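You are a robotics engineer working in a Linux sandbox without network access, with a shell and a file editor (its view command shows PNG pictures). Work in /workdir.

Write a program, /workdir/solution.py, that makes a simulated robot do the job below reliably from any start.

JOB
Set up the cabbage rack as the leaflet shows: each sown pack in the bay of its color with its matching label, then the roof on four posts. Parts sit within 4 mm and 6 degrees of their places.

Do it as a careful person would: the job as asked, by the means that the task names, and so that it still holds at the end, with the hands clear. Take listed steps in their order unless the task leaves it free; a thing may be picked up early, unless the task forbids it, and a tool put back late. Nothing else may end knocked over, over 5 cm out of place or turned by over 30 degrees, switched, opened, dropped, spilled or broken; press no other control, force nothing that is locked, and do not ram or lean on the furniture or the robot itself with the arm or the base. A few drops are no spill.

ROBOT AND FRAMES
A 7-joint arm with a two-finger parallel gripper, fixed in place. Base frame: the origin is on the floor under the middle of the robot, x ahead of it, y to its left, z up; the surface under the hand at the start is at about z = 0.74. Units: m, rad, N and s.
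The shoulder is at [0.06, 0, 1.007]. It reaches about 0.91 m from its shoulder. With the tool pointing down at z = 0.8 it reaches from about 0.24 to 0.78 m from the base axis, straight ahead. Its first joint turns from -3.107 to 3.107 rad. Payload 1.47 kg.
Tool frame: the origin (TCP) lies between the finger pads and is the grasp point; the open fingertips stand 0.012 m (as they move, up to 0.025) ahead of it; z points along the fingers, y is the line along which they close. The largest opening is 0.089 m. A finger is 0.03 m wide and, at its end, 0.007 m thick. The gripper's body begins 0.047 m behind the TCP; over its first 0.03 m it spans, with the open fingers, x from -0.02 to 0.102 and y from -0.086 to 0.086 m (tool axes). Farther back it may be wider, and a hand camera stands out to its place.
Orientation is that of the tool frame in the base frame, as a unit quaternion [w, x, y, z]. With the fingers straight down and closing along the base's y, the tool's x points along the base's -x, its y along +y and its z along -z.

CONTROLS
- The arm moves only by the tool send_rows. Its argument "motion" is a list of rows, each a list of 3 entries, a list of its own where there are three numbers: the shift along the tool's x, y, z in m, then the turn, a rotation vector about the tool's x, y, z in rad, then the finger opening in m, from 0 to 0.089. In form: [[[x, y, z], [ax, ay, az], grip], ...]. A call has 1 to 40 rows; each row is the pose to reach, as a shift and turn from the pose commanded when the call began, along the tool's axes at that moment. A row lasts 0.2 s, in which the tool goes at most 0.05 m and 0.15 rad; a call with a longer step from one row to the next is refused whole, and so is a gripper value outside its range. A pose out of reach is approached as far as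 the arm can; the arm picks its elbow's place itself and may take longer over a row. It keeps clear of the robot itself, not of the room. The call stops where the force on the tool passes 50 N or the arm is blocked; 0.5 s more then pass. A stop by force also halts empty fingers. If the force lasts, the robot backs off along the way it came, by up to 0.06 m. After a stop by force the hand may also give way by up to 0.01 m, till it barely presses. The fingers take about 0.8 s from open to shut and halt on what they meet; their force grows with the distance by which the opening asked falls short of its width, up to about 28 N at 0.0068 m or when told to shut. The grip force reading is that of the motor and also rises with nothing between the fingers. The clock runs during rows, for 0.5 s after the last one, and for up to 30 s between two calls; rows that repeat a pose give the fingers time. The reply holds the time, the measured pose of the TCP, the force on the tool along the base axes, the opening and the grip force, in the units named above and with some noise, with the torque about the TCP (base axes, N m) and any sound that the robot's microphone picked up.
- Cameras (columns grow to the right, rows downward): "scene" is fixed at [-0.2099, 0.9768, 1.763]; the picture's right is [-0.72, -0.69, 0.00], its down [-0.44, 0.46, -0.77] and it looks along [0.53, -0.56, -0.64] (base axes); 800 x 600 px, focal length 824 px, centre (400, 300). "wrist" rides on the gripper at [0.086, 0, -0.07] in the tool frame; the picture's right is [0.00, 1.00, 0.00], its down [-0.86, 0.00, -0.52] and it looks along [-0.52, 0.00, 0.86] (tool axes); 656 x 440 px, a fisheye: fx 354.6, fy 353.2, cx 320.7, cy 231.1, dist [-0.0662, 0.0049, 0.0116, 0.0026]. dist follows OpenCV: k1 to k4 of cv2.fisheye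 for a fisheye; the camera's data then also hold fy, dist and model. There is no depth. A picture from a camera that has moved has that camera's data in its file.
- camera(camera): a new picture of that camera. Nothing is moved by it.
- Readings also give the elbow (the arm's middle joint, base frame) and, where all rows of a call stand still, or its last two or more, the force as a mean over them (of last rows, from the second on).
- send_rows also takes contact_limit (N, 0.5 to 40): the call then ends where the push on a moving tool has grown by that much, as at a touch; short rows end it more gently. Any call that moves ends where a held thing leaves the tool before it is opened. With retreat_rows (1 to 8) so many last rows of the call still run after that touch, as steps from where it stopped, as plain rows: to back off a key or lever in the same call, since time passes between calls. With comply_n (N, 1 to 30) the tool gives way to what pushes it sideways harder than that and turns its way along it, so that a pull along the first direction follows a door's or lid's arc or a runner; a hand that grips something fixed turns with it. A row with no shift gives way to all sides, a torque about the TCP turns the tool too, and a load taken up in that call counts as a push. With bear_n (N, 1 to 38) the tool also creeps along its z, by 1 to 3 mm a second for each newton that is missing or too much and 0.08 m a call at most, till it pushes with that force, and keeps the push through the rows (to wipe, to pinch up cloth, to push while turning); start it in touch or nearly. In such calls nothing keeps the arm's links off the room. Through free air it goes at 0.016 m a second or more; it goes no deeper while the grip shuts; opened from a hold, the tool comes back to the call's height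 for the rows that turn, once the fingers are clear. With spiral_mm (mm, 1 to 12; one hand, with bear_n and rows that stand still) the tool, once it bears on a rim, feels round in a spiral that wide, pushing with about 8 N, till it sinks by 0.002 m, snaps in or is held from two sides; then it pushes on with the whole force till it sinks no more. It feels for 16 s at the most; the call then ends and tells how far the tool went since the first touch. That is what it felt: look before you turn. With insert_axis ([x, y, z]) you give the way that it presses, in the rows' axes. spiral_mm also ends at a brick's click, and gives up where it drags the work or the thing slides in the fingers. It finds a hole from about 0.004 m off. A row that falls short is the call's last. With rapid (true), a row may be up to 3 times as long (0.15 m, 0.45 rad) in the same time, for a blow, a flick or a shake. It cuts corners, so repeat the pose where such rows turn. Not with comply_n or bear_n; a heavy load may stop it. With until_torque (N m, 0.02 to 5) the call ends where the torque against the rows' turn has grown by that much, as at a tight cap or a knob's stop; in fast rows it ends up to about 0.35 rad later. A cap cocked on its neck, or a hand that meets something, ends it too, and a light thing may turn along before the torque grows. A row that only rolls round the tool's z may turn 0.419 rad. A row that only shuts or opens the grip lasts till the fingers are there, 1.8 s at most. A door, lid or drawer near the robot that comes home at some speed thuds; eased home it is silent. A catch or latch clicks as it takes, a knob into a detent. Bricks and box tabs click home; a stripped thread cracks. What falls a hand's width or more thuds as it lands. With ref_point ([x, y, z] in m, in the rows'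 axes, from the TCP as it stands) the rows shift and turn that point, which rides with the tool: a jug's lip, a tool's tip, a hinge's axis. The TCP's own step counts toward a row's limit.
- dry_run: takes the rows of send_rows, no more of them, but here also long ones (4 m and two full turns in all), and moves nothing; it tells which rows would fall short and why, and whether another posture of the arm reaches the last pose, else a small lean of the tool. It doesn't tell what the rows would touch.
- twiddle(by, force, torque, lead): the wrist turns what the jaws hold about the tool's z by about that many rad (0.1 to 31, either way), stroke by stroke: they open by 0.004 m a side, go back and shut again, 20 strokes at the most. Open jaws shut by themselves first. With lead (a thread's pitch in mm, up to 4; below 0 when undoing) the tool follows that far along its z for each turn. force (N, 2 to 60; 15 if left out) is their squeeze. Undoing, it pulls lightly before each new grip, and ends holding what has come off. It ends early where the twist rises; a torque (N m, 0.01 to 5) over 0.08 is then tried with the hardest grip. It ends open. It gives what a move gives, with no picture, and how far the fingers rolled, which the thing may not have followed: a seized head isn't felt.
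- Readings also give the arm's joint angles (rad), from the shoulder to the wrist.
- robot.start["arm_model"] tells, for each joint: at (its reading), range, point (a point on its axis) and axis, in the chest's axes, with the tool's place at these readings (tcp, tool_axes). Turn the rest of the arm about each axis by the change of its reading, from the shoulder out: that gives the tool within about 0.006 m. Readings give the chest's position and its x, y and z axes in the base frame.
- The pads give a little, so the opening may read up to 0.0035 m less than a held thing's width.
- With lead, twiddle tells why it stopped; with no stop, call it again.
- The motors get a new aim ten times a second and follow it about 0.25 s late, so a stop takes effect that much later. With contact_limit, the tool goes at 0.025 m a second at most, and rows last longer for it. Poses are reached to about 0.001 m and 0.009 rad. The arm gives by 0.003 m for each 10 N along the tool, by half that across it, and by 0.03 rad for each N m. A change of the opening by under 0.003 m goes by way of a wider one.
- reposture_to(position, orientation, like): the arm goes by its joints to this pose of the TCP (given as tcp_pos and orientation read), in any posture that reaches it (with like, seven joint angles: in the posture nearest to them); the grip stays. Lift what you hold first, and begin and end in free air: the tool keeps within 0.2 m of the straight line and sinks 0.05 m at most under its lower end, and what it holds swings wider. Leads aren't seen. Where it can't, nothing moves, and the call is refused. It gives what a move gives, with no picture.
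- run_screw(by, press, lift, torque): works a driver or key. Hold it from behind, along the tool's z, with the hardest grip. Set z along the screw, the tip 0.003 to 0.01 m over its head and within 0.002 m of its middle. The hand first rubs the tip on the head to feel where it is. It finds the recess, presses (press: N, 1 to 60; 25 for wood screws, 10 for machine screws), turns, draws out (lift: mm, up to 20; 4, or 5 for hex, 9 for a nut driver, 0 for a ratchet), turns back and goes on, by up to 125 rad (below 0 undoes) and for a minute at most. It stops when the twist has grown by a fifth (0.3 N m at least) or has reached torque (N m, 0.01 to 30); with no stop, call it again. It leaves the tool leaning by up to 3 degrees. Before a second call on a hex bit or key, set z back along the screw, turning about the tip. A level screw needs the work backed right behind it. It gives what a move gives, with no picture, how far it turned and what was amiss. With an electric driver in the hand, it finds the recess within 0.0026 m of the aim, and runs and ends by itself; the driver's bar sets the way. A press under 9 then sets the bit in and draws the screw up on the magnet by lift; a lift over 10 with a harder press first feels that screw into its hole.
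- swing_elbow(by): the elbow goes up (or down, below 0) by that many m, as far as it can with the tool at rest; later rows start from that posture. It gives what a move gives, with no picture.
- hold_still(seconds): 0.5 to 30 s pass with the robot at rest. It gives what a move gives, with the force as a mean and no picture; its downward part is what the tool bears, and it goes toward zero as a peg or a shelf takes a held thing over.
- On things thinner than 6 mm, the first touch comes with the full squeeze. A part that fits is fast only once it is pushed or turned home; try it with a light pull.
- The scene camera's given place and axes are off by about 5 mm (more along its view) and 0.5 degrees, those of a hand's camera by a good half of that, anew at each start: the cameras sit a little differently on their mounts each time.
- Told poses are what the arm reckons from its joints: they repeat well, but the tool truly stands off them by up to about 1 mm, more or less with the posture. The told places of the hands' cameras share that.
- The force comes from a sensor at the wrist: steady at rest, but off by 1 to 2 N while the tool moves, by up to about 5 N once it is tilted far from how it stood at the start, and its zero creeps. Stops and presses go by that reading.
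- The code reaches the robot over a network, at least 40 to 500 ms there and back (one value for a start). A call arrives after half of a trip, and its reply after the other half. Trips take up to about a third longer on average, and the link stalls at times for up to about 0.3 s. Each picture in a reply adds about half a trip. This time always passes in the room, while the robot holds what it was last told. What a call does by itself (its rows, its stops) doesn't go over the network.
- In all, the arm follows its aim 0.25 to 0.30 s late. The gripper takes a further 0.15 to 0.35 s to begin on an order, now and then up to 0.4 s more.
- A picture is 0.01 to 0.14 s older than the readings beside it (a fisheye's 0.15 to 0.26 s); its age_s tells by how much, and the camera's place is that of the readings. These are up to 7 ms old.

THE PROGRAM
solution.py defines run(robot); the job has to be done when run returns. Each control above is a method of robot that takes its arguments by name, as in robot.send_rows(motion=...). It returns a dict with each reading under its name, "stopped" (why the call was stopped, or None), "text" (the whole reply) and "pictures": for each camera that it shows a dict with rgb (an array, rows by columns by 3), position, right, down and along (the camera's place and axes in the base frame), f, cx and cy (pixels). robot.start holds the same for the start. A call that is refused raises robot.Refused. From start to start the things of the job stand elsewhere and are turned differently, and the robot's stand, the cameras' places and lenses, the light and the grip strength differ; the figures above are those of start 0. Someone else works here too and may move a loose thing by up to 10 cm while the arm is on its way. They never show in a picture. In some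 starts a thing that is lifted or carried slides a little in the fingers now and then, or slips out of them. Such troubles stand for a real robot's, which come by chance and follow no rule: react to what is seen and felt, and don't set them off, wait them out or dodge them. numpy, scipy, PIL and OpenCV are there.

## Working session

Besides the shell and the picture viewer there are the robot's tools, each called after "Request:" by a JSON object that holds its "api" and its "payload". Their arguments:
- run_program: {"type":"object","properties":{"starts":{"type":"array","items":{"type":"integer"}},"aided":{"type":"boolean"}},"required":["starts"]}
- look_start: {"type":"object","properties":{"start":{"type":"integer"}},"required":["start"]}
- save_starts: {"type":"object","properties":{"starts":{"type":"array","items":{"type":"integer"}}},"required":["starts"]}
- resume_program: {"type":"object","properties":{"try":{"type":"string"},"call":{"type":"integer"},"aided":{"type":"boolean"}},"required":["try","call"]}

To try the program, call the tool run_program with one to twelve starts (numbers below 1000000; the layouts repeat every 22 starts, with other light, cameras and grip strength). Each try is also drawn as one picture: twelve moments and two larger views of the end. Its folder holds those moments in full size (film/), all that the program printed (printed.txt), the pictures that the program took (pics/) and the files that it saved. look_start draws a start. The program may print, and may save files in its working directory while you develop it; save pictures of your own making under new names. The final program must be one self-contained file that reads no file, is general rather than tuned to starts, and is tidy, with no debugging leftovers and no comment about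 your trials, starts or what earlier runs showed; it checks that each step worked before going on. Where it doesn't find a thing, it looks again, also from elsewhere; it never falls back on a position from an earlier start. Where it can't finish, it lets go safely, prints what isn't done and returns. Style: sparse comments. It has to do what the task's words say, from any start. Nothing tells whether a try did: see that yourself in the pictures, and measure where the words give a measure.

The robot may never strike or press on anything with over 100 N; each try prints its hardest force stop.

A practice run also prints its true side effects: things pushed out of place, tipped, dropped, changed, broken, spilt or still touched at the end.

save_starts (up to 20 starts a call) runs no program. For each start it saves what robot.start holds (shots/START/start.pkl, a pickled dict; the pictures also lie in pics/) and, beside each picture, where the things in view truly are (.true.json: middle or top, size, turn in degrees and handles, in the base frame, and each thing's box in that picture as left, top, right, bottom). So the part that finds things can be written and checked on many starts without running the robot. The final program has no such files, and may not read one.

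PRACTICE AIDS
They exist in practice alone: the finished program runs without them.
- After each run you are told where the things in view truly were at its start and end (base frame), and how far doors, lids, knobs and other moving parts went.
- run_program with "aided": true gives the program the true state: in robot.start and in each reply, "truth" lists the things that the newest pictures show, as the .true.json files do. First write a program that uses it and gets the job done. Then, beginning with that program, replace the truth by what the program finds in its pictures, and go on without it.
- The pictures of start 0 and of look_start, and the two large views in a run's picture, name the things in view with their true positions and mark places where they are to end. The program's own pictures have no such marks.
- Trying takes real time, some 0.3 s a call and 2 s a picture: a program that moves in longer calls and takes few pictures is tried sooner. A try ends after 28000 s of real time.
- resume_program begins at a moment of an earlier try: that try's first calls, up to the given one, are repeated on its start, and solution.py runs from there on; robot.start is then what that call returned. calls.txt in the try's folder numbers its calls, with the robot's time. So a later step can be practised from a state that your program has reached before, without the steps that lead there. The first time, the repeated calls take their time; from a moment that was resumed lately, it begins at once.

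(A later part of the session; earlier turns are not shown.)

Request:
{"api": "run_program", "payload": {"starts": [114,115,116,117,118,119,120,121,122,123,124,125], "aided": true}}

```text
start 114: the program ran to its end; ended at 737 s after 389 calls; force stops 0; side effects: none; picture: runs/035_start114/film.png
truly, at the start (base frame, m): rack base middle [0.598, 0.078, 0.76], turned -98.0 degrees; green cell pack middle [0.624, 0.445, 0.769], turned -84.0 degrees; green stake label middle [0.388, -0.211, 0.796], turned -87.0 degrees; red cell pack middle [0.38, 0.362, 0.769], turned -117.0 degrees; red stake label middle [0.382, -0.115, 0.796], turned -87.0 degrees; yellow cell pack middle [0.677, 0.532, 0.769], turned -95.0 degrees; yellow stake label middle [0.389, -0.243, 0.796], turned -87.0 degrees; blue cell pack middle [0.667, 0.338, 0.769], turned -54.0 degrees; blue stake label middle [0.382, -0.148, 0.796], turned -87.0 degrees; purple cell pack middle [0.439, 0.567, 0.769], turned 100.0 degrees; purple stake label middle [0.383, -0.18, 0.796], turned -87.0 degrees; roof post middle [0.596, -0.199, 0.849], turned -83.0 degrees; roof post middle [0.603, -0.247, 0.849], turned -83.0 degrees; roof post middle [0.609, -0.294, 0.849], turned -83.0 degrees; roof post middle [0.615, -0.342, 0.849], turned -83.0 degrees; rack roof middle [0.406, 0.11, 0.757], turned -90.0 degrees
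truly, at the end (base frame, m): rack base middle [0.598, 0.078, 0.76], turned -98.0 degrees; green cell pack middle [0.617, 0.193, 0.779], turned -98.0 degrees; red cell pack middle [0.607, 0.136, 0.779], turned -99.0 degrees; yellow cell pack middle [0.6, 0.079, 0.779], turned -98.0 degrees; blue cell pack middle [0.591, 0.019, 0.779], turned -99.0 degrees; purple cell pack middle [0.582, -0.036, 0.779], turned -98.0 degrees; purple stake label middle [0.625, -0.04, 0.822], turned -99.0 degrees; roof post middle [0.672, 0.225, 0.853], turned -37.0 degrees; roof post middle [0.627, -0.084, 0.853], turned -68.0 degrees; roof post middle [0.569, 0.24, 0.853], turned -38.0 degrees; roof post middle [0.524, -0.068, 0.853], turned -53.0 degrees; rack roof middle [0.599, 0.079, 0.952], turned -98.0 degrees
The cabbage rack is set up.

start 115: the program ran to its end; ended at 243 s after 131 calls; force stops 0; side effects: none; picture: runs/035_start115/film.png
truly, at the start (base frame, m): rack base middle [0.559, 0.045, 0.76], turned -94.0 degrees; green cell pack middle [0.66, 0.446, 0.769], turned 123.0 degrees; green stake label middle [0.468, -0.314, 0.796], turned -98.0 degrees; red cell pack middle [0.409, 0.274, 0.769], turned -87.0 degrees; red stake label middle [0.482, -0.219, 0.796], turned -98.0 degrees; yellow cell pack middle [0.46, 0.549, 0.769], turned -103.0 degrees; yellow stake label middle [0.463, -0.346, 0.796], turned -98.0 degrees; blue cell pack middle [0.581, 0.312, 0.769], turned -78.0 degrees; blue stake label middle [0.474, -0.251, 0.796], turned -98.0 degrees; purple cell pack middle [0.42, 0.422, 0.769], turned -126.0 degrees; purple stake label middle [0.47, -0.282, 0.796], turned -98.0 degrees; roof post middle [0.665, -0.214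, 0.849], turned -95.0 degrees; roof post middle [0.66, -0.262, 0.849], turned -95.0 degrees; roof post middle [0.656, -0.309, 0.849], turned -95.0 degrees; roof post middle [0.652, -0.357, 0.849], turned -95.0 degrees; rack roof middle [0.337, 0.013, 0.757], turned -95.0 degrees
truly, at the end (base frame, m): rack base middle [0.559, 0.045, 0.76], turned -94.0 degrees; green cell pack middle [0.66, 0.446, 0.769], turned 123.0 degrees; green stake label middle [0.468, -0.314, 0.796], turned -98.0 degrees; red cell pack middle [0.563, 0.102, 0.779], turned -94.0 degrees; red stake label middle [0.482, -0.219, 0.796], turned -98.0 degrees; yellow cell pack middle [0.425, 0.524, 0.798], turned 137.0 degrees; yellow stake label middle [0.463, -0.346, 0.796], turned -98.0 degrees; blue cell pack middle [0.554, -0.013, 0.779], turned -94.0 degrees; blue stake label middle [0.474, -0.251, 0.796], turned -98.0 degrees; purple cell pack middle [0.55, -0.071, 0.779], turned -94.0 degrees; purple stake label middle [0.47, -0.282, 0.796], turned -98.0 degrees; roof post middle [0.665, -0.214, 0.849], turned -95.0 degrees; roof post middle [0.66, -0.262, 0.849], turned -95.0 degrees; roof post middle [0.656, -0.309, 0.849], turned -95.0 degrees; roof post middle [0.652, -0.357, 0.849], turned -95.0 degrees; rack roof middle [0.337, 0.013, 0.757], turned -95.0 degrees
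Not done: green pack, yellow pack, green label, red label, yellow label, blue label, purple label, first post, second post, third post, fourth post, roof (no clear way).

start 116: the program ran to its end; ended at 798 s after 432 calls; force stops 0; side effects: none; picture: runs/035_start116/film.png
truly, at the start (base frame, m): rack base middle [0.605, 0.059, 0.76], turned -93.0 degrees; green cell pack middle [0.711, 0.494, 0.769], turned 74.0 degrees; green stake label middle [0.463, -0.278, 0.796], turned -100.0 degrees; red cell pack middle [0.42, 0.333, 0.769], turned -103.0 degrees; red stake label middle [0.479, -0.184, 0.796], turned -100.0 degrees; yellow cell pack middle [0.546, 0.44, 0.769], turned 7.0 degrees; yellow stake label middle [0.457, -0.31, 0.796], turned -100.0 degrees; blue cell pack middle [0.679, 0.36, 0.769], turned 0.0 degrees; blue stake label middle [0.471, -0.215, 0.796], turned -100.0 degrees; purple cell pack middle [0.438, 0.475, 0.769], turned -164.0 degrees; purple stake label middle [0.466, -0.246, 0.796], turned -100.0 degrees; roof post middle [0.594, -0.197, 0.849], turned -99.0 degrees; roof post middle [0.587, -0.244, 0.849], turned -99.0 degrees; roof post middle [0.58, -0.292, 0.849], turned -99.0 degrees; roof post middle [0.573, -0.339, 0.849], turned -99.0 degrees; rack roof middle [0.413, 0.098, 0.757], turned -90.0 degrees
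truly, at the end (base frame, m): rack base middle [0.605, 0.059, 0.76], turned -93.0 degrees; green cell pack middle [0.613, 0.175, 0.779], turned -93.0 degrees; green stake label middle [0.655, 0.171, 0.822], turned -93.0 degrees; red cell pack middle [0.609, 0.117, 0.779], turned -93.0 degrees; yellow cell pack middle [0.607, 0.06, 0.779], turned -93.0 degrees; blue cell pack middle [0.602, 0.001, 0.779], turned -94.0 degrees; purple cell pack middle [0.598, -0.057, 0.779], turned -93.0 degrees; roof post middle [0.666, 0.212, 0.853], turned -48.0 degrees; roof post middle [0.648, -0.1, 0.853], turned -78.0 degrees; roof post middle [0.562, 0.218, 0.853], turned -33.0 degrees; roof post middle [0.544, -0.094, 0.853], turned -68.0 degrees; rack roof middle [0.606, 0.06, 0.952], turned -93.0 degrees; leaflet middle [0.869, 0.066, 0.873], turned -94.0 degrees
The cabbage rack is set up.

start 117: the program ran to its end; ended at 695 s after 358 calls; force stops 0; side effects: none; picture: runs/035_start117/film.png
truly, at the start (base frame, m): rack base middle [0.564, 0.216, 0.76], turned -87.0 degrees; green cell pack middle [0.591, 0.523, 0.769], turned -98.0 degrees; green stake label middle [0.346, -0.117, 0.796], turned -113.0 degrees; red cell pack middle [0.381, 0.446, 0.769], turned 77.0 degrees; red stake label middle [0.382, -0.029, 0.796], turned -113.0 degrees; yellow cell pack middle [0.687, 0.615, 0.769], turned 116.0 degrees; yellow stake label middle [0.333, -0.147, 0.796], turned -113.0 degrees; blue cell pack middle [0.557, 0.438, 0.769], turned -88.0 degrees; blue stake label middle [0.368, -0.057, 0.796], turned -113.0 degrees; purple cell pack middle [0.365, 0.586, 0.769], turned 33.0 degrees; purple stake label middle [0.355, -0.087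, 0.796], turned -113.0 degrees; roof post middle [0.599, -0.087, 0.849], turned -64.0 degrees; roof post middle [0.62, -0.13, 0.849], turned -64.0 degrees; roof post middle [0.641, -0.173, 0.849], turned -64.0 degrees; roof post middle [0.662, -0.216, 0.849], turned -64.0 degrees; rack roof middle [0.384, 0.209, 0.757], turned -92.0 degrees
truly, at the end (base frame, m): rack base middle [0.564, 0.216, 0.76], turned -87.0 degrees; green cell pack middle [0.559, 0.332, 0.779], turned -87.0 degrees; red cell pack middle [0.561, 0.275, 0.779], turned -86.0 degrees; yellow cell pack middle [0.565, 0.217, 0.779], turned -87.0 degrees; blue cell pack middle [0.568, 0.157, 0.779], turned -87.0 degrees; blue stake label middle [0.611, 0.158, 0.822], turned -87.0 degrees; purple cell pack middle [0.572, 0.099, 0.779], turned -87.0 degrees; purple stake label middle [0.615, 0.101, 0.822], turned -87.0 degrees; roof post middle [0.607, 0.375, 0.853], turned -26.0 degrees; roof post middle [0.624, 0.063, 0.853], turned -42.0 degrees; roof post middle [0.503, 0.369, 0.853], turned 47.0 degrees; roof post middle [0.52, 0.058, 0.853], turned -42.0 degrees; rack roof middle [0.565, 0.217, 0.952], turned -87.0 degrees; leaflet middle [0.784, 0.3, 0.873], turned -86.0 degrees
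The cabbage rack is set up.

start 118: the program ran to its end; ended at 671 s after 305 calls; force stops 0; side effects: none; picture: runs/035_start118/film.png
truly, at the start (base frame, m): rack base middle [0.566, 0.021, 0.76], turned -92.0 degrees; green cell pack middle [0.654, 0.354, 0.769], turned 95.0 degrees; green stake label middle [0.362, -0.271, 0.796], turned -117.0 degrees; red cell pack middle [0.364, 0.305, 0.769], turned -86.0 degrees; red stake label middle [0.405, -0.185, 0.796], turned -117.0 degrees; yellow cell pack middle [0.51, 0.552, 0.769], turned 109.0 degrees; yellow stake label middle [0.348, -0.3, 0.796], turned -117.0 degrees; blue cell pack middle [0.511, 0.287, 0.769], turned -97.0 degrees; blue stake label middle [0.388, -0.213, 0.796], turned -117.0 degrees; purple cell pack middle [0.385, 0.429, 0.769], turned 102.0 degrees; purple stake label middle [0.374, -0.241, 0.796], turned -117.0 degrees; roof post middle [0.647, -0.232, 0.849], turned -111.0 degrees; roof post middle [0.63, -0.277, 0.849], turned -111.0 degrees; roof post middle [0.613, -0.322, 0.849], turned -111.0 degrees; roof post middle [0.595, -0.367, 0.849], turned -111.0 degrees; rack roof middle [0.39, 0.052, 0.757], turned -93.0 degrees
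truly, at the end (base frame, m): rack base middle [0.566, 0.021, 0.76], turned -92.0 degrees; green cell pack middle [0.57, 0.136, 0.779], turned -92.0 degrees; green stake label middle [0.613, 0.134, 0.822], turned -91.0 degrees; red cell pack middle [0.568, 0.077, 0.779], turned -92.0 degrees; yellow cell pack middle [0.568, 0.021, 0.779], turned -91.0 degrees; blue cell pack middle [0.564, -0.037, 0.779], turned -92.0 degrees; purple cell pack middle [0.561, -0.096, 0.779], turned -92.0 degrees; roof post middle [0.623, 0.175, 0.853], turned -47.0 degrees; roof post middle [0.613, -0.136, 0.853], turned -77.0 degrees; roof post middle [0.519, 0.179, 0.853], turned -47.0 degrees; roof post middle [0.509, -0.134, 0.853], turned -92.0 degrees; rack roof middle [0.567, 0.021, 0.952], turned -92.0 degrees; leaflet middle [0.787, 0.071, 0.873], turned -85.0 degrees
The cabbage rack is set up.

start 119: the program ran to its end; ended at 785 s after 347 calls; force stops 0; side effects: none; picture: runs/035_start119/film.png
truly, at the start (base frame, m): rack base middle [0.545, 0.163, 0.76], turned -93.0 degrees; green cell pack middle [0.476, 0.465, 0.769], turned -87.0 degrees; green stake label middle [0.324, -0.164, 0.796], turned -87.0 degrees; red cell pack middle [0.396, 0.398, 0.769], turned -87.0 degrees; red stake label middle [0.319, -0.068, 0.796], turned -87.0 degrees; yellow cell pack middle [0.57, 0.582, 0.769], turned 110.0 degrees; yellow stake label middle [0.325, -0.196, 0.796], turned -87.0 degrees; blue cell pack middle [0.603, 0.401, 0.769], turned -88.0 degrees; blue stake label middle [0.318, -0.1, 0.796], turned -87.0 degrees; purple cell pack middle [0.383, 0.61, 0.769], turned -13.0 degrees; purple stake label middle [0.319, -0.132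, 0.796], turned -87.0 degrees; roof post middle [0.649, -0.116, 0.849], turned -118.0 degrees; roof post middle [0.627, -0.159, 0.849], turned -118.0 degrees; roof post middle [0.604, -0.201, 0.849], turned -118.0 degrees; roof post middle [0.582, -0.244, 0.849], turned -118.0 degrees; rack roof middle [0.362, 0.168, 0.757], turned -86.0 degrees
truly, at the end (base frame, m): rack base middle [0.545, 0.163, 0.76], turned -93.0 degrees; green cell pack middle [0.552, 0.278, 0.779], turned -94.0 degrees; green stake label middle [0.595, 0.274, 0.822], turned -93.0 degrees; red cell pack middle [0.549, 0.221, 0.779], turned -93.0 degrees; yellow cell pack middle [0.547, 0.163, 0.779], turned -93.0 degrees; blue cell pack middle [0.541, 0.104, 0.779], turned -94.0 degrees; purple cell pack middle [0.538, 0.047, 0.779], turned -93.0 degrees; roof post middle [0.484, 0.01, 0.853], turned -108.0 degrees; roof post middle [0.503, 0.321, 0.853], turned -79.0 degrees; roof post middle [0.588, 0.003, 0.853], turned -125.0 degrees; roof post middle [0.607, 0.315, 0.853], turned -94.0 degrees; rack roof middle [0.546, 0.162, 0.952], turned -94.0 degrees; leaflet middle [0.823, 0.132, 0.873], turned -89.0 degrees
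The cabbage rack is set up.

start 120: the program ran to its end; ended at 790 s after 414 calls; force stops 0; side effects: none; picture: runs/035_start120/film.png
truly, at the start (base frame, m): rack base middle [0.398, 0.467, 0.76], turned -59.0 degrees; green cell pack middle [0.218, 0.773, 0.769], turned 77.0 degrees; green stake label middle [0.52, 0.121, 0.796], turned -12.0 degrees; red cell pack middle [0.069, 0.52, 0.769], turned -42.0 degrees; red stake label middle [0.426, 0.141, 0.796], turned -12.0 degrees; yellow cell pack middle [-0.048, 0.753, 0.769], turned 96.0 degrees; yellow stake label middle [0.552, 0.114, 0.796], turned -12.0 degrees; blue cell pack middle [0.187, 0.61, 0.769], turned -47.0 degrees; blue stake label middle [0.457, 0.131, 0.796], turned -12.0 degrees; purple cell pack middle [0.013, 0.59, 0.769], turned -68.0 degrees; purple stake label middle [0.488, 0.125, 0.796], turned -12.0 degrees; roof post middle [0.602, 0.297, 0.849], turned -44.0 degrees; roof post middle [0.636, 0.264, 0.849], turned -44.0 degrees; roof post middle [0.671, 0.23, 0.849], turned -44.0 degrees; roof post middle [0.705, 0.196, 0.849], turned -44.0 degrees; rack roof middle [0.257, 0.303, 0.757], turned -47.0 degrees
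truly, at the end (base frame, m): rack base middle [0.398, 0.467, 0.76], turned -59.0 degrees; green cell pack middle [0.338, 0.568, 0.779], turned -59.0 degrees; green stake label middle [0.374, 0.591, 0.822], turned -59.0 degrees; red cell pack middle [0.369, 0.515, 0.779], turned -59.0 degrees; red stake label middle [0.405, 0.536, 0.822], turned -59.0 degrees; yellow cell pack middle [0.398, 0.468, 0.779], turned -58.0 degrees; yellow stake label middle [0.434, 0.492, 0.822], turned -59.0 degrees; blue cell pack middle [0.43, 0.417, 0.779], turned -59.0 degrees; blue stake label middle [0.468, 0.439, 0.822], turned -59.0 degrees; purple cell pack middle [0.46, 0.367, 0.779], turned -59.0 degrees; purple stake label middle [0.497, 0.389, 0.822], turned -59.0 degrees; roof post middle [0.361, 0.627, 0.853], turned 2.0 degrees; roof post middle [0.523, 0.36, 0.853], turned -5.0 degrees; roof post middle [0.272, 0.572, 0.853], turned 1.0 degrees; roof post middle [0.434, 0.306, 0.853], turned -14.0 degrees; rack roof middle [0.399, 0.467, 0.952], turned -59.0 degrees
The cabbage rack is set up.

start 121: the program ran to its end; ended at 803 s after 369 calls; force stops 0; side effects: none; picture: runs/035_start121/film.png
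truly, at the start (base frame, m): rack base middle [0.581, 0.043, 0.76], turned -93.0 degrees; green cell pack middle [0.572, 0.391, 0.769], turned 63.0 degrees; green stake label middle [0.541, -0.306, 0.796], turned -74.0 degrees; red cell pack middle [0.421, 0.301, 0.769], turned -106.0 degrees; red stake label middle [0.515, -0.214, 0.796], turned -74.0 degrees; yellow cell pack middle [0.65, 0.513, 0.769], turned -118.0 degrees; yellow stake label middle [0.55, -0.337, 0.796], turned -74.0 degrees; blue cell pack middle [0.57, 0.287, 0.769], turned -108.0 degrees; blue stake label middle [0.521, -0.245, 0.796], turned -74.0 degrees; purple cell pack middle [0.422, 0.471, 0.769], turned 97.0 degrees; purple stake label middle [0.53, -0.276, 0.796], turned -74.0 degrees; roof post middle [0.665, -0.228, 0.849], turned -70.0 degrees; roof post middle [0.681, -0.273, 0.849], turned -70.0 degrees; roof post middle [0.697, -0.319, 0.849], turned -70.0 degrees; roof post middle [0.713, -0.364, 0.849], turned -70.0 degrees; rack roof middle [0.395, 0.045, 0.757], turned -92.0 degrees
truly, at the end (base frame, m): rack base middle [0.581, 0.043, 0.76], turned -93.0 degrees; green cell pack middle [0.587, 0.158, 0.779], turned -93.0 degrees; red cell pack middle [0.585, 0.103, 0.779], turned -93.0 degrees; yellow cell pack middle [0.581, 0.044, 0.779], turned -93.0 degrees; blue cell pack middle [0.579, -0.015, 0.779], turned -93.0 degrees; purple cell pack middle [0.576, -0.073, 0.779], turned -93.0 degrees; purple stake label middle [0.619, -0.076, 0.822], turned -93.0 degrees; roof post middle [0.641, 0.196, 0.853], turned -33.0 degrees; roof post middle [0.625, -0.115, 0.853], turned -63.0 degrees; roof post middle [0.537, 0.201, 0.853], turned -17.0 degrees; roof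 post middle [0.521, -0.11, 0.853], turned -63.0 degrees; rack roof middle [0.582, 0.043, 0.952], turned -93.0 degrees; leaflet middle [0.856, 0.155, 0.873], turned -83.0 degrees
The cabbage rack is set up.

start 122: the program ran to its end; ended at 938 s after 449 calls; force stops 0; side effects: none; picture: runs/035_start122/film.png
truly, at the start (base frame, m): rack base middle [0.538, 0.074, 0.76], turned -95.0 degrees; green cell pack middle [0.62, 0.44, 0.769], turned -93.0 degrees; green stake label middle [0.397, -0.26, 0.796], turned -91.0 degrees; red cell pack middle [0.412, 0.604, 0.769], turned 62.0 degrees; red stake label middle [0.398, -0.164, 0.796], turned -91.0 degrees; yellow cell pack middle [0.326, 0.39, 0.769], turned 11.0 degrees; yellow stake label middle [0.396, -0.292, 0.796], turned -91.0 degrees; blue cell pack middle [0.594, 0.343, 0.769], turned -70.0 degrees; blue stake label middle [0.395, -0.196, 0.796], turned -91.0 degrees; purple cell pack middle [0.471, 0.433, 0.769], turned -10.0 degrees; purple stake label middle [0.395, -0.227, 0.796], turned -91.0 degrees; roof post middle [0.712, -0.159, 0.849], turned -106.0 degrees; roof post middle [0.699, -0.205, 0.849], turned -106.0 degrees; roof post middle [0.686, -0.252, 0.849], turned -106.0 degrees; roof post middle [0.672, -0.298, 0.849], turned -106.0 degrees; rack roof middle [0.35, 0.062, 0.757], turned -91.0 degrees
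truly, at the end (base frame, m): rack base middle [0.538, 0.074, 0.76], turned -95.0 degrees; green cell pack middle [0.549, 0.191, 0.779], turned -95.0 degrees; green stake label middle [0.592, 0.188, 0.822], turned -94.0 degrees; red cell pack middle [0.542, 0.132, 0.779], turned -95.0 degrees; red stake label middle [0.585, 0.128, 0.822], turned -95.0 degrees; yellow cell pack middle [0.538, 0.073, 0.779], turned -95.0 degrees; yellow stake label middle [0.582, 0.07, 0.822], turned -95.0 degrees; blue cell pack middle [0.534, 0.015, 0.779], turned -95.0 degrees; blue stake label middle [0.579, 0.012, 0.822], turned -94.0 degrees; purple cell pack middle [0.53, -0.043, 0.779], turned -95.0 degrees; purple stake label middle [0.573, -0.046, 0.822], turned -95.0 degrees; roof post middle [0.576, -0.086, 0.853], turned -95.0 degrees; roof post middle [0.602, 0.226, 0.853], turned 10.0 degrees; roof post middle [0.499, 0.234, 0.853], turned -36.0 degrees; roof post middle [0.473, -0.077, 0.853], turned -99.0 degrees; rack roof middle [0.558, -0.008, 0.877], turned -98.0 degrees
Not done: roof (the roof cannot be got at).

start 123: the program ran to its end; ended at 937 s after 397 calls; force stops 0; side effects: none; picture: runs/035_start123/film.png
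truly, at the start (base frame, m): rack base middle [0.546, 0.042, 0.76], turned -96.0 degrees; green cell pack middle [0.505, 0.369, 0.769], turned -92.0 degrees; green stake label middle [0.355, -0.303, 0.796], turned -91.0 degrees; red cell pack middle [0.348, 0.276, 0.769], turned -74.0 degrees; red stake label middle [0.357, -0.207, 0.796], turned -91.0 degrees; yellow cell pack middle [0.641, 0.481, 0.769], turned -95.0 degrees; yellow stake label middle [0.354, -0.335, 0.796], turned -91.0 degrees; blue cell pack middle [0.545, 0.286, 0.769], turned 102.0 degrees; blue stake label middle [0.354, -0.239, 0.796], turned -91.0 degrees; purple cell pack middle [0.35, 0.433, 0.769], turned 76.0 degrees; purple stake label middle [0.353, -0.271, 0.796], turned -91.0 degrees; roof post middle [0.594, -0.24, 0.849], turned -118.0 degrees; roof post middle [0.571, -0.283, 0.849], turned -118.0 degrees; roof post middle [0.548, -0.325, 0.849], turned -118.0 degrees; roof post middle [0.525, -0.367, 0.849], turned -118.0 degrees; rack roof middle [0.343, 0.038, 0.757], turned -89.0 degrees
truly, at the end (base frame, m): rack base middle [0.546, 0.042, 0.76], turned -96.0 degrees; green cell pack middle [0.558, 0.158, 0.779], turned -95.0 degrees; red cell pack middle [0.553, 0.1, 0.779], turned -96.0 degrees; yellow cell pack middle [0.545, 0.042, 0.779], turned -95.0 degrees; blue cell pack middle [0.54, -0.017, 0.779], turned -96.0 degrees; purple cell pack middle [0.536, -0.073, 0.779], turned -96.0 degrees; purple stake label middle [0.579, -0.078, 0.822], turned -96.0 degrees; roof post middle [0.582, -0.118, 0.853], turned -97.0 degrees; roof post middle [0.613, 0.192, 0.853], turned -6.0 degrees; roof post middle [0.51, 0.202, 0.853], turned -36.0 degrees; roof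 post middle [0.479, -0.108, 0.853], turned -96.0 degrees; rack roof middle [0.547, 0.043, 0.952], turned -96.0 degrees; leaflet middle [0.821, 0.082, 0.873], turned -86.0 degrees
The cabbage rack is set up.

start 124: the program ran to its end; ended at 757 s after 420 calls; force stops 0; side effects: none; picture: runs/035_start124/film.png
truly, at the start (base frame, m): rack base middle [0.617, 0.144, 0.76], turned -102.0 degrees; green cell pack middle [0.726, 0.54, 0.769], turned -89.0 degrees; green stake label middle [0.404, -0.197, 0.796], turned -96.0 degrees; red cell pack middle [0.454, 0.385, 0.769], turned -89.0 degrees; red stake label middle [0.414, -0.102, 0.796], turned -96.0 degrees; yellow cell pack middle [0.508, 0.5, 0.769], turned 17.0 degrees; yellow stake label middle [0.401, -0.229, 0.796], turned -96.0 degrees; blue cell pack middle [0.637, 0.435, 0.769], turned 29.0 degrees; blue stake label middle [0.408, -0.134, 0.796], turned -96.0 degrees; purple cell pack middle [0.385, 0.508, 0.769], turned 149.0 degrees; purple stake label middle [0.405, -0.165, 0.796], turned -96.0 degrees; roof post middle [0.618, -0.105, 0.849], turned -113.0 degrees; roof post middle [0.6, -0.149, 0.849], turned -113.0 degrees; roof post middle [0.581, -0.193, 0.849], turned -113.0 degrees; roof post middle [0.562, -0.237, 0.849], turned -113.0 degrees; rack roof middle [0.416, 0.153, 0.757], turned -93.0 degrees
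truly, at the end (base frame, m): rack base middle [0.617, 0.144, 0.76], turned -102.0 degrees; green cell pack middle [0.641, 0.258, 0.779], turned -102.0 degrees; red cell pack middle [0.629, 0.2, 0.779], turned -100.0 degrees; yellow cell pack middle [0.617, 0.145, 0.779], turned -101.0 degrees; blue cell pack middle [0.607, 0.087, 0.779], turned -102.0 degrees; purple cell pack middle [0.595, 0.029, 0.779], turned -102.0 degrees; purple stake label middle [0.637, 0.02, 0.822], turned -102.0 degrees; roof post middle [0.534, 0.002, 0.853], turned -102.0 degrees; roof post middle [0.598, 0.308, 0.853], turned -68.0 degrees; roof post middle [0.636, -0.02, 0.853], turned -117.0 degrees; roof post middle [0.699, 0.286, 0.853], turned -115.0 degrees; rack roof middle [0.618, 0.143, 0.952], turned -102.0 degrees; leaflet middle [0.846, 0.186, 0.873], turned -91.0 degrees
The cabbage rack is set up.

start 125: the program ran to its end; ended at 648 s after 346 calls; force stops 0; side effects: none; picture: runs/035_start125/film.png
truly, at the start (base frame, m): rack base middle [0.437, 0.401, 0.76], turned -46.0 degrees; green cell pack middle [0.254, 0.587, 0.769], turned -62.0 degrees; green stake label middle [0.568, 0.069, 0.796], turned -68.0 degrees; red cell pack middle [0.13, 0.424, 0.769], turned 120.0 degrees; red stake label middle [0.531, 0.158, 0.796], turned -68.0 degrees; yellow cell pack middle [0.091, 0.619, 0.769], turned -13.0 degrees; yellow stake label middle [0.58, 0.04, 0.796], turned -68.0 degrees; blue cell pack middle [0.139, 0.8, 0.769], turned -68.0 degrees; blue stake label middle [0.541, 0.128, 0.796], turned -68.0 degrees; purple cell pack middle [0.044, 0.505, 0.769], turned -125.0 degrees; purple stake label middle [0.553, 0.098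, 0.796], turned -68.0 degrees; roof post middle [0.617, 0.198, 0.849], turned -41.0 degrees; roof post middle [0.654, 0.166, 0.849], turned -41.0 degrees; roof post middle [0.69, 0.135, 0.849], turned -41.0 degrees; roof post middle [0.727, 0.104, 0.849], turned -41.0 degrees; rack roof middle [0.309, 0.273, 0.757], turned -51.0 degrees
truly, at the end (base frame, m): rack base middle [0.437, 0.401, 0.76], turned -46.0 degrees; green cell pack middle [0.358, 0.485, 0.779], turned -45.0 degrees; green stake label middle [0.389, 0.514, 0.822], turned -45.0 degrees; red cell pack middle [0.397, 0.443, 0.779], turned -46.0 degrees; yellow cell pack middle [0.437, 0.402, 0.779], turned -46.0 degrees; blue cell pack middle [0.478, 0.36, 0.779], turned -46.0 degrees; purple cell pack middle [0.519, 0.318, 0.779], turned -46.0 degrees; roof post middle [0.366, 0.549, 0.853], turned -1.0 degrees; roof post middle [0.583, 0.325, 0.853], turned -31.0 degrees; roof post middle [0.291, 0.477, 0.853], turned -102.0 degrees; roof post middle [0.508, 0.252, 0.853], turned -16.0 degrees; rack roof middle [0.437, 0.402, 0.952], turned -46.0 degrees; leaflet middle [0.533, 0.632, 0.873], turned -52.0 degrees
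The cabbage rack is set up.
```

```bash
cd /workdir; grep -vE "measure|searched|seated|own edges|survey" runs/035_start115/notes.txt | tail -42 | head -22 | cut -c1-190; echo; grep -vE "measure|searched|seated|own edges|survey" runs/035_start122/notes.txt | sed -n '/STEP pick \[.roof/,$p' | head -18 | cut -c1-190
```

```text
78 147s    gripped yellow pack 0.0412 [0 0.3 -0.1] [-0.45 -0.0273 -0.4]
78 147s SABOTAGE row 5 of 6
80 152s    STOP sabotage [0.46 0.549 0.826] [0.46 0.549 0.827] [-0.1 0.1 0] 0 [0.838 0.899 0.176 1.12 -0.155 1.13 1.24]
80 152s SETBACK the arm was stopped on its way
81 154s LOST yellow pack [0.46 0.549 0.769]
83 155s STEP find_again yellow pack
86 162s    hunt yellow pack 0.96 [0.457 0.533 0.757] [0.993 0 0.12] T[0.3 1.0 0.4 y0.8 t83]
92 170s    hunted yellow pack 0.86 [0.457 0.533 0.757] [-0.993 -0 0.12] T[0.3 0.8 0.4 y1.1 t83]
92 170s STEP pick ['yellow pack', 'green pack']
92 170s    plan yellow pack 2 0.004 [-14.3 -26.6 30] [-8.22 39.7 -2.47] 0.0624 False
95 178s    confirm yellow pack 0.951 [-1.02 0.044 0] T[-0.7 0.8 0.4 y1.0 t83]
98 185s    gripped yellow pack 0.0603 [0.2 0.1 0.1] [0.074 0.137 0.735]
99 187s STEP carry
100 187s    free place 2 0.03 True -105 [0.448 0.544 0.795]
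105 198s    lowered [0.0006 0.351 1.78] [-0.1 -0.1 0.6] 0.0603
108 203s    confirm yellow pack 0.935 [-2.97 2.5 0] T[-0.7 2.5 0.1 y-3.1 t83]
108 203s STEP pick ['yellow pack', 'green pack']
108 203s    plan yellow pack 1 0.004 [0 -30.1 51.1] [-136 -24 -0] 0.042 False
109 206s    tight way -0.0185 [0.028 0.03] [0.388 0.491 0.904]
109 206s SETBACK no clear way
112 209s STEP pick ['yellow pack', 'green pack']
112 209s    plan yellow pack 1 0.004 [0 -44.1 51.1] [-136 -24 -0] 0.042 False

380 819s STEP pick ['roof']
380 819s    plan roof 0 0.004 [-0 0 39.5] [-0.771 -0 -0] 0.02 False
387 832s    gripped roof 0.02 [0.4 -0.3 0.4] [-0.0523 -0.0411 0.601]
388 834s STEP carry
388 834s SABOTAGE row 12 of 16
390 840s    STOP sabotage [0.539 0.0722 1.02] [0.539 0.073 1.02] [0.3 -1 0.3] 0 [-0.6 0.033 0.763 1.85 -0.024 1.26 0.255]
390 840s SETBACK the arm was stopped on its way
391 842s LOST roof [0.539 0.0723 0.981]
393 843s STEP find_again roof
397 848s STEP find_again roof
400 854s    hunt roof 0.737 [0.543 -0.064 0.829] [0.059 0.996 -0.0645] T[-4.1 -57.4 -48.4 y0.8 t90]!tilt94
406 863s    hunted roof 0.995 [0.52 -0.109 0.98] [1 0.0011 0.006] T[-46.6 -107.4 102.7 y-57.7 t90]
406 863s STEP pick ['roof']
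406 863s SETBACK the roof cannot be got at
408 868s STEP find_again roof
410 871s    hunt roof 0.993 [0.481 -0.118 1.01] [0.993 0.0972 0.0724] T[-80.8 -99.6 130.0 y-24.8 t90]!tilt86
416 880s    hunted roof 0.842 [0.479 -0.104 0.996] [0.957 0.291 0.0226] T[-82.2 -86.0 119.6 y-60.9 t90]
416 880s STEP pick ['roof']
```

```bash
cd /workdir && wc -l src/*.py && cat src/p2_arm.py
```

```text
    90 src/dev.py
   209 src/p0_parts.py
   402 src/p1_vision.py
   219 src/p1z_skin.py
   218 src/p2_arm.py
   346 src/p3_job.py
   259 src/p3z_plan.py
   492 src/p4_steps.py
  2235 total
# ---------------------------------------------------------------- the arm

FLIP = np.diag([1.0, -1.0, -1.0])
SHOULDER = np.array([0.06, 0.0, 1.007])
UPPER_ARM, FOREARM, FOREARM_KINK, HAND_LENGTH, WRIST_OFFSET = 0.298, 0.351, 0.222, 0.247, 0.076
FOREARM_RADIUS, WELL_BENT = 0.06, 0.25
CAMERA_AT = np.array([0.086, 0.0, -0.07])
OPEN = 0.089
SAG = collections.defaultdict(lambda: 0.012, post=0.05)


class Setback(Exception):
    """A step did not work out."""


def tool(heading, lean=0.0, roll=0.0):
    """Tool axes: fingers down and the camera's side toward `heading`, then the fingers leant that way."""
    return turn(heading * UP) @ turn([roll, -lean, 0]) @ FLIP


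def tool_angles(R):
    heading = np.arctan2(R[1, 0] + R[0, 1], R[0, 0] - R[1, 1])
    roll, lean, _ = turn_vector(turn(-heading * UP) @ R @ FLIP)
    return np.array([heading, -lean, roll])


def azimuth(point):
    return heading_of(point - SHOULDER)


def radius(point):
    return np.hypot(*(point - SHOULDER)[:2])


def wrist_of(pose):
    return pose.p - HAND_LENGTH * pose.R[:, 2]


def spare_reach(pose):
    """By how much a pose lies within the arm's reach, toward its outer or its inner limit."""
    v = wrist_of(pose) - SHOULDER
    along = v @ pose.R[:, 2]
    across = np.sqrt(max(v @ v - along ** 2, 0))
    return min(UPPER_ARM + FOREARM - np.hypot(across - WRIST_OFFSET, along), np.hypot(v[0], v[1]) - 0.2)


def forearm(pose):
    """About where the elbow is and the forearm ends, and how far the hand is bent in from its line."""
    z, outward = pose.R[:, 2], heading_vector(azimuth(wrist_of(pose)))
    end = wrist_of(pose) - WRIST_OFFSET * unit(outward - z * (outward @ z))
    far = np.linalg.norm(end - SHOULDER)
    slope = np.arcsin((end[2] - SHOULDER[2]) / far) - np.arccos(min(1, (far ** 2 + FOREARM ** 2 - UPPER_ARM ** 2) / (2 * far * FOREARM)))
    return end - FOREARM * (np.cos(slope) * outward + np.sin(slope) * UP), end, slope - FOREARM_KINK - np.arctan2(z[2], z @ outward)


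def wrist_twist(pose):
    """About how far the last joint is from the middle of its range."""
    return wrap(tool_angles(pose.R)[0] - azimuth(wrist_of(pose)))


def comfortable(pose, twist=2.95, bend=-1.0):
    return spare_reach(pose) > 0.006 and abs(wrist_twist(pose)) < twist and forearm(pose)[2] > bend


def within_reach(pose, spare=0.01):
    for _ in range(40):
        if spare_reach(pose) >= spare:
            break
        outward = heading_vector(azimuth(wrist_of(pose)))
        pose = pose.shifted((0.01 if radius(wrist_of(pose)) < 0.3 else -0.01) * outward)
    return pose


def box_distance(pose, boxes, points):
    """The least distance, up to 0.03 m and below 0 inside, of points from some boxes in a frame."""
    local = np.float32(pose.R.T) @ points.T - np.float32(pose.p @ pose.R)[:, None]
    low, high = np.float32(boxes).transpose(1, 0, 2)[..., None]
    local = local[:, ((local > low.min(axis=0) - 0.03) & (local < high.max(axis=0) + 0.03)).all(axis=0)].copy()
    beyond = np.maximum(low - local, local - high)
    return float((np.sqrt((np.maximum(beyond, 0) ** 2).sum(axis=1)) + np.minimum(beyond.max(axis=1), 0)).min(initial=0.03))


def line_distance(points, start, end):
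    along = np.clip((points - start) @ (end - start) / np.sum((end - start) ** 2), 0, 1)
    return np.linalg.norm(points - start - np.outer(along, end - start), axis=1).min(initial=1.0)


def clearance(pose, gap, obstacles):
    """The least distance of the hand and the forearm from the bench and the obstacles, up to 0.03 m."""
    boxes = hand_boxes(gap)
    middle, half = boxes.mean(axis=1), (boxes[:, 1] - boxes[:, 0]) / 2
    elbow, end, _ = forearm(pose)
    least = min((pose(middle)[:, 2] - half @ np.abs(pose.R[2])).min() - TABLE, end[2] - FOREARM_RADIUS - TABLE)
    high = obstacles[obstacles[:, 2] > min(end[2], elbow[2]) - FOREARM_RADIUS - 0.03]
    return min(least, box_distance(pose, boxes[:8], obstacles), box_distance(pose, boxes[8:], obstacles), line_distance(high, elbow, end) - FOREARM_RADIUS)


def load_clearance(name, pose, obstacles, sag=0.0):
    """The same for a carried part, with some room under it in case that it slides."""
    box = corners_of(SIZES[kind(name)]) - np.outer((sag * max(pose.R[2, 2], 0), 0), UP)
    return min(box_distance(pose, box[None], obstacles), pose(box_corners(box))[:, 2].min() - TABLE)


def hidden_by_arm(pose, point, eye):
    """How far the arm, with the hand at a pose, comes into the line of sight from an eye to a point."""
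    sight = np.linspace(point, eye, 50)
    joints = [SHOULDER, *forearm(pose)[:2], wrist_of(pose), pose([0, 0, -0.1])]
    return max(width - line_distance(sight, a, b) for a, b, width in zip(joints, joints[1:], (0.16, 0.16, 0.09, 0.07)))


def arc(start, end, step, swing):
    """Poses in even steps between two that are given by radius, height, azimuth and the tool's angles."""
    change = end - start
    length = np.linalg.norm([*change[:2], change[2] * max(start[0], end[0])])
    count = int(np.ceil(max(length / step, np.abs(change[3:]).sum() / swing, 1e-6)))
    return [Pose([*(SHOULDER + r * heading_vector(side))[:2], z], tool(*angles))
            for r, z, side, *angles in np.linspace(start, end, count + 1)[1:]]


class Arm:
    def __init__(self, robot):
        self.robot, self.grip = robot, OPEN
        self.read(robot.start)

    def read(self, reply, aim=None):
        w, x, y, z = reply['orientation']
        self.pose = Pose(reply['tcp_pos'], Rotation.from_quat([x, y, z, w]).as_matrix())
        self.gap, self.joints = reply['finger_gap'], np.array(reply['joint angles'])
        self.force = np.array(reply['ft_force'])
        # Rows count from the commanded pose, which is not told; it is followed here and drawn toward the readings.
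        if aim is None or aim.distance(self.pose) > 0.003 or aim.angle(self.pose) > 0.025:
            self.aim = self.pose
        else:
            self.aim = Pose(aim.p + 0.3 * (self.pose.p - aim.p), aim.R @ turn(0.3 * turn_vector(aim.R.T @ self.pose.R)))

    def follow(self, poses, **options):
        """Runs through the poses, one a row; tells whether it got to the end without a stop."""
        for first in range(0, len(poses), 40):
            part = poses[first:first + 40]
            steps = [self.aim.inverse() @ pose for pose in part]
            rows = [[step.p.tolist(), turn_vector(step.R).tolist(), float(self.grip)] for step in steps]
            reply = self.robot.send_rows(motion=rows, **options)
            self.read(reply, None if reply['stopped'] else part[-1])
            if reply['stopped'] or self.pose.distance(part[-1]) > 0.006 or self.pose.angle(part[-1]) > 0.04:
                'contact_limit' in options and 'as much as was asked' in str(reply['stopped']) or note('   STOP', reply['stopped'], self.pose.p, part[-1].p, self.force, self.gap, self.joints)  # DEV
                return False
        return True

    def route(self, goals, step=0.035, swing=0.12):
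        """Rows through the goals, in arcs about the shoulder, with the hand turning the way that the last joint allows."""
        poses, here = [], self.aim
        twist = -self.joints[6] + wrap(wrist_twist(here) + self.joints[6])
        for goal in goals:
            before, after = (np.r_[radius(pose.p), pose.p[2], azimuth(pose.p), tool_angles(pose.R)] for pose in (here, goal))
            change = np.r_[after[:2] - before[:2], wrap(after[2:] - before[2:])]
            twist += change[3] - wrap(azimuth(wrist_of(goal)) - azimuth(wrist_of(here)))
            if abs(twist) > np.pi + 0.3 or (abs(twist) > np.pi and abs(change[3]) > 0.6):
                change[3] += wrap(twist) - twist
                twist = wrap(twist)
            leg = arc(before, before + change, step, swing)
            if abs(change[3]) > 0.6 and min(forearm(pose)[2] for pose in leg) < WELL_BENT:
                # A leaning hand that swings through the forearm's line flips the wrist over, so it turns upright.
                upright = [(before + change * (way, way, way, turned, 0, 0)) * (1, 1, 1, 1, 0, 0) for way, turned in ((0.2, 0), (0.8, 1))]
                stops = [before, *upright, before + change]
                leg = [pose for start, end in zip(stops, stops[1:]) for pose in arc(start, end, step, swing)]
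            poses += leg
            here = goal
        return poses

    def move(self, *goals, step=0.035):
        poses = self.route(goals, step)
        if not self.follow(poses + 2 * poses[-1:]):
            raise Setback('the arm was stopped on its way')

    def shift(self, by, step=0.02):
        self.move(self.aim.shifted(by), step=step)

    def feel(self, by, limit, step=0.005):
        """Shifts slowly and stops at a touch; tells whether it touched."""
        return not self.follow(self.route([self.aim.shifted(by)], step), contact_limit=limit)

        if opening != self.grip:
            self.grip = opening
            self.follow(3 * [self.aim])

    def settle(self):
        self.read(self.robot.hold_still(seconds=0.5), self.aim)

    @property
    def wound_up(self):
        return abs(self.joints[2]) > 0.8 or abs(self.joints[4]) > 1.5 or self.joints[5] < -0.2

    def pose_at(self, joints):
        model = self.robot.start['arm_model']
        pose = Pose(model['tcp'], np.transpose(model['tool_axes']))
        for change, point, axis in list(zip(joints - model['at'], np.array(model['point']), np.array(model['axis'])))[::-1]:
            pose = Pose(point, turn(change * axis)) @ pose.shifted(-point)
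        return pose.shifted(SHOULDER[2] * UP)

    def reposture(self, joints):
        pose = self.pose_at(joints)
        x, y, z, w = Rotation.from_matrix(pose.R).as_quat()
        self.read(self.robot.reposture_to(position=pose.p.tolist(), orientation=[w, x, y, z], like=joints.tolist()))
        note('   reposture', self.joints)  # DEV

    def unwind(self):
        """Raises the arm from the shoulder if it is low; then brings the elbow up and the wrist straight, in hops if need be."""
        if self.pose.p[2] < 1.05:
            self.reposture(self.joints - (1.1 - self.pose.p[2]) / radius(self.pose.p) * np.eye(7)[1])
        for hops in (3 if self.joints[5] < 0 else 1, 2, 5, 8):
            with contextlib.suppress(self.robot.Refused):
                for joints in np.linspace(self.joints, [azimuth(self.pose.p), 0.1, 0.0, 1.4, 0.0, 1.6, 0.0], hops + 1)[1:]:
                    self.reposture(joints)
                return
            note('   refused', hops)  # DEV
```

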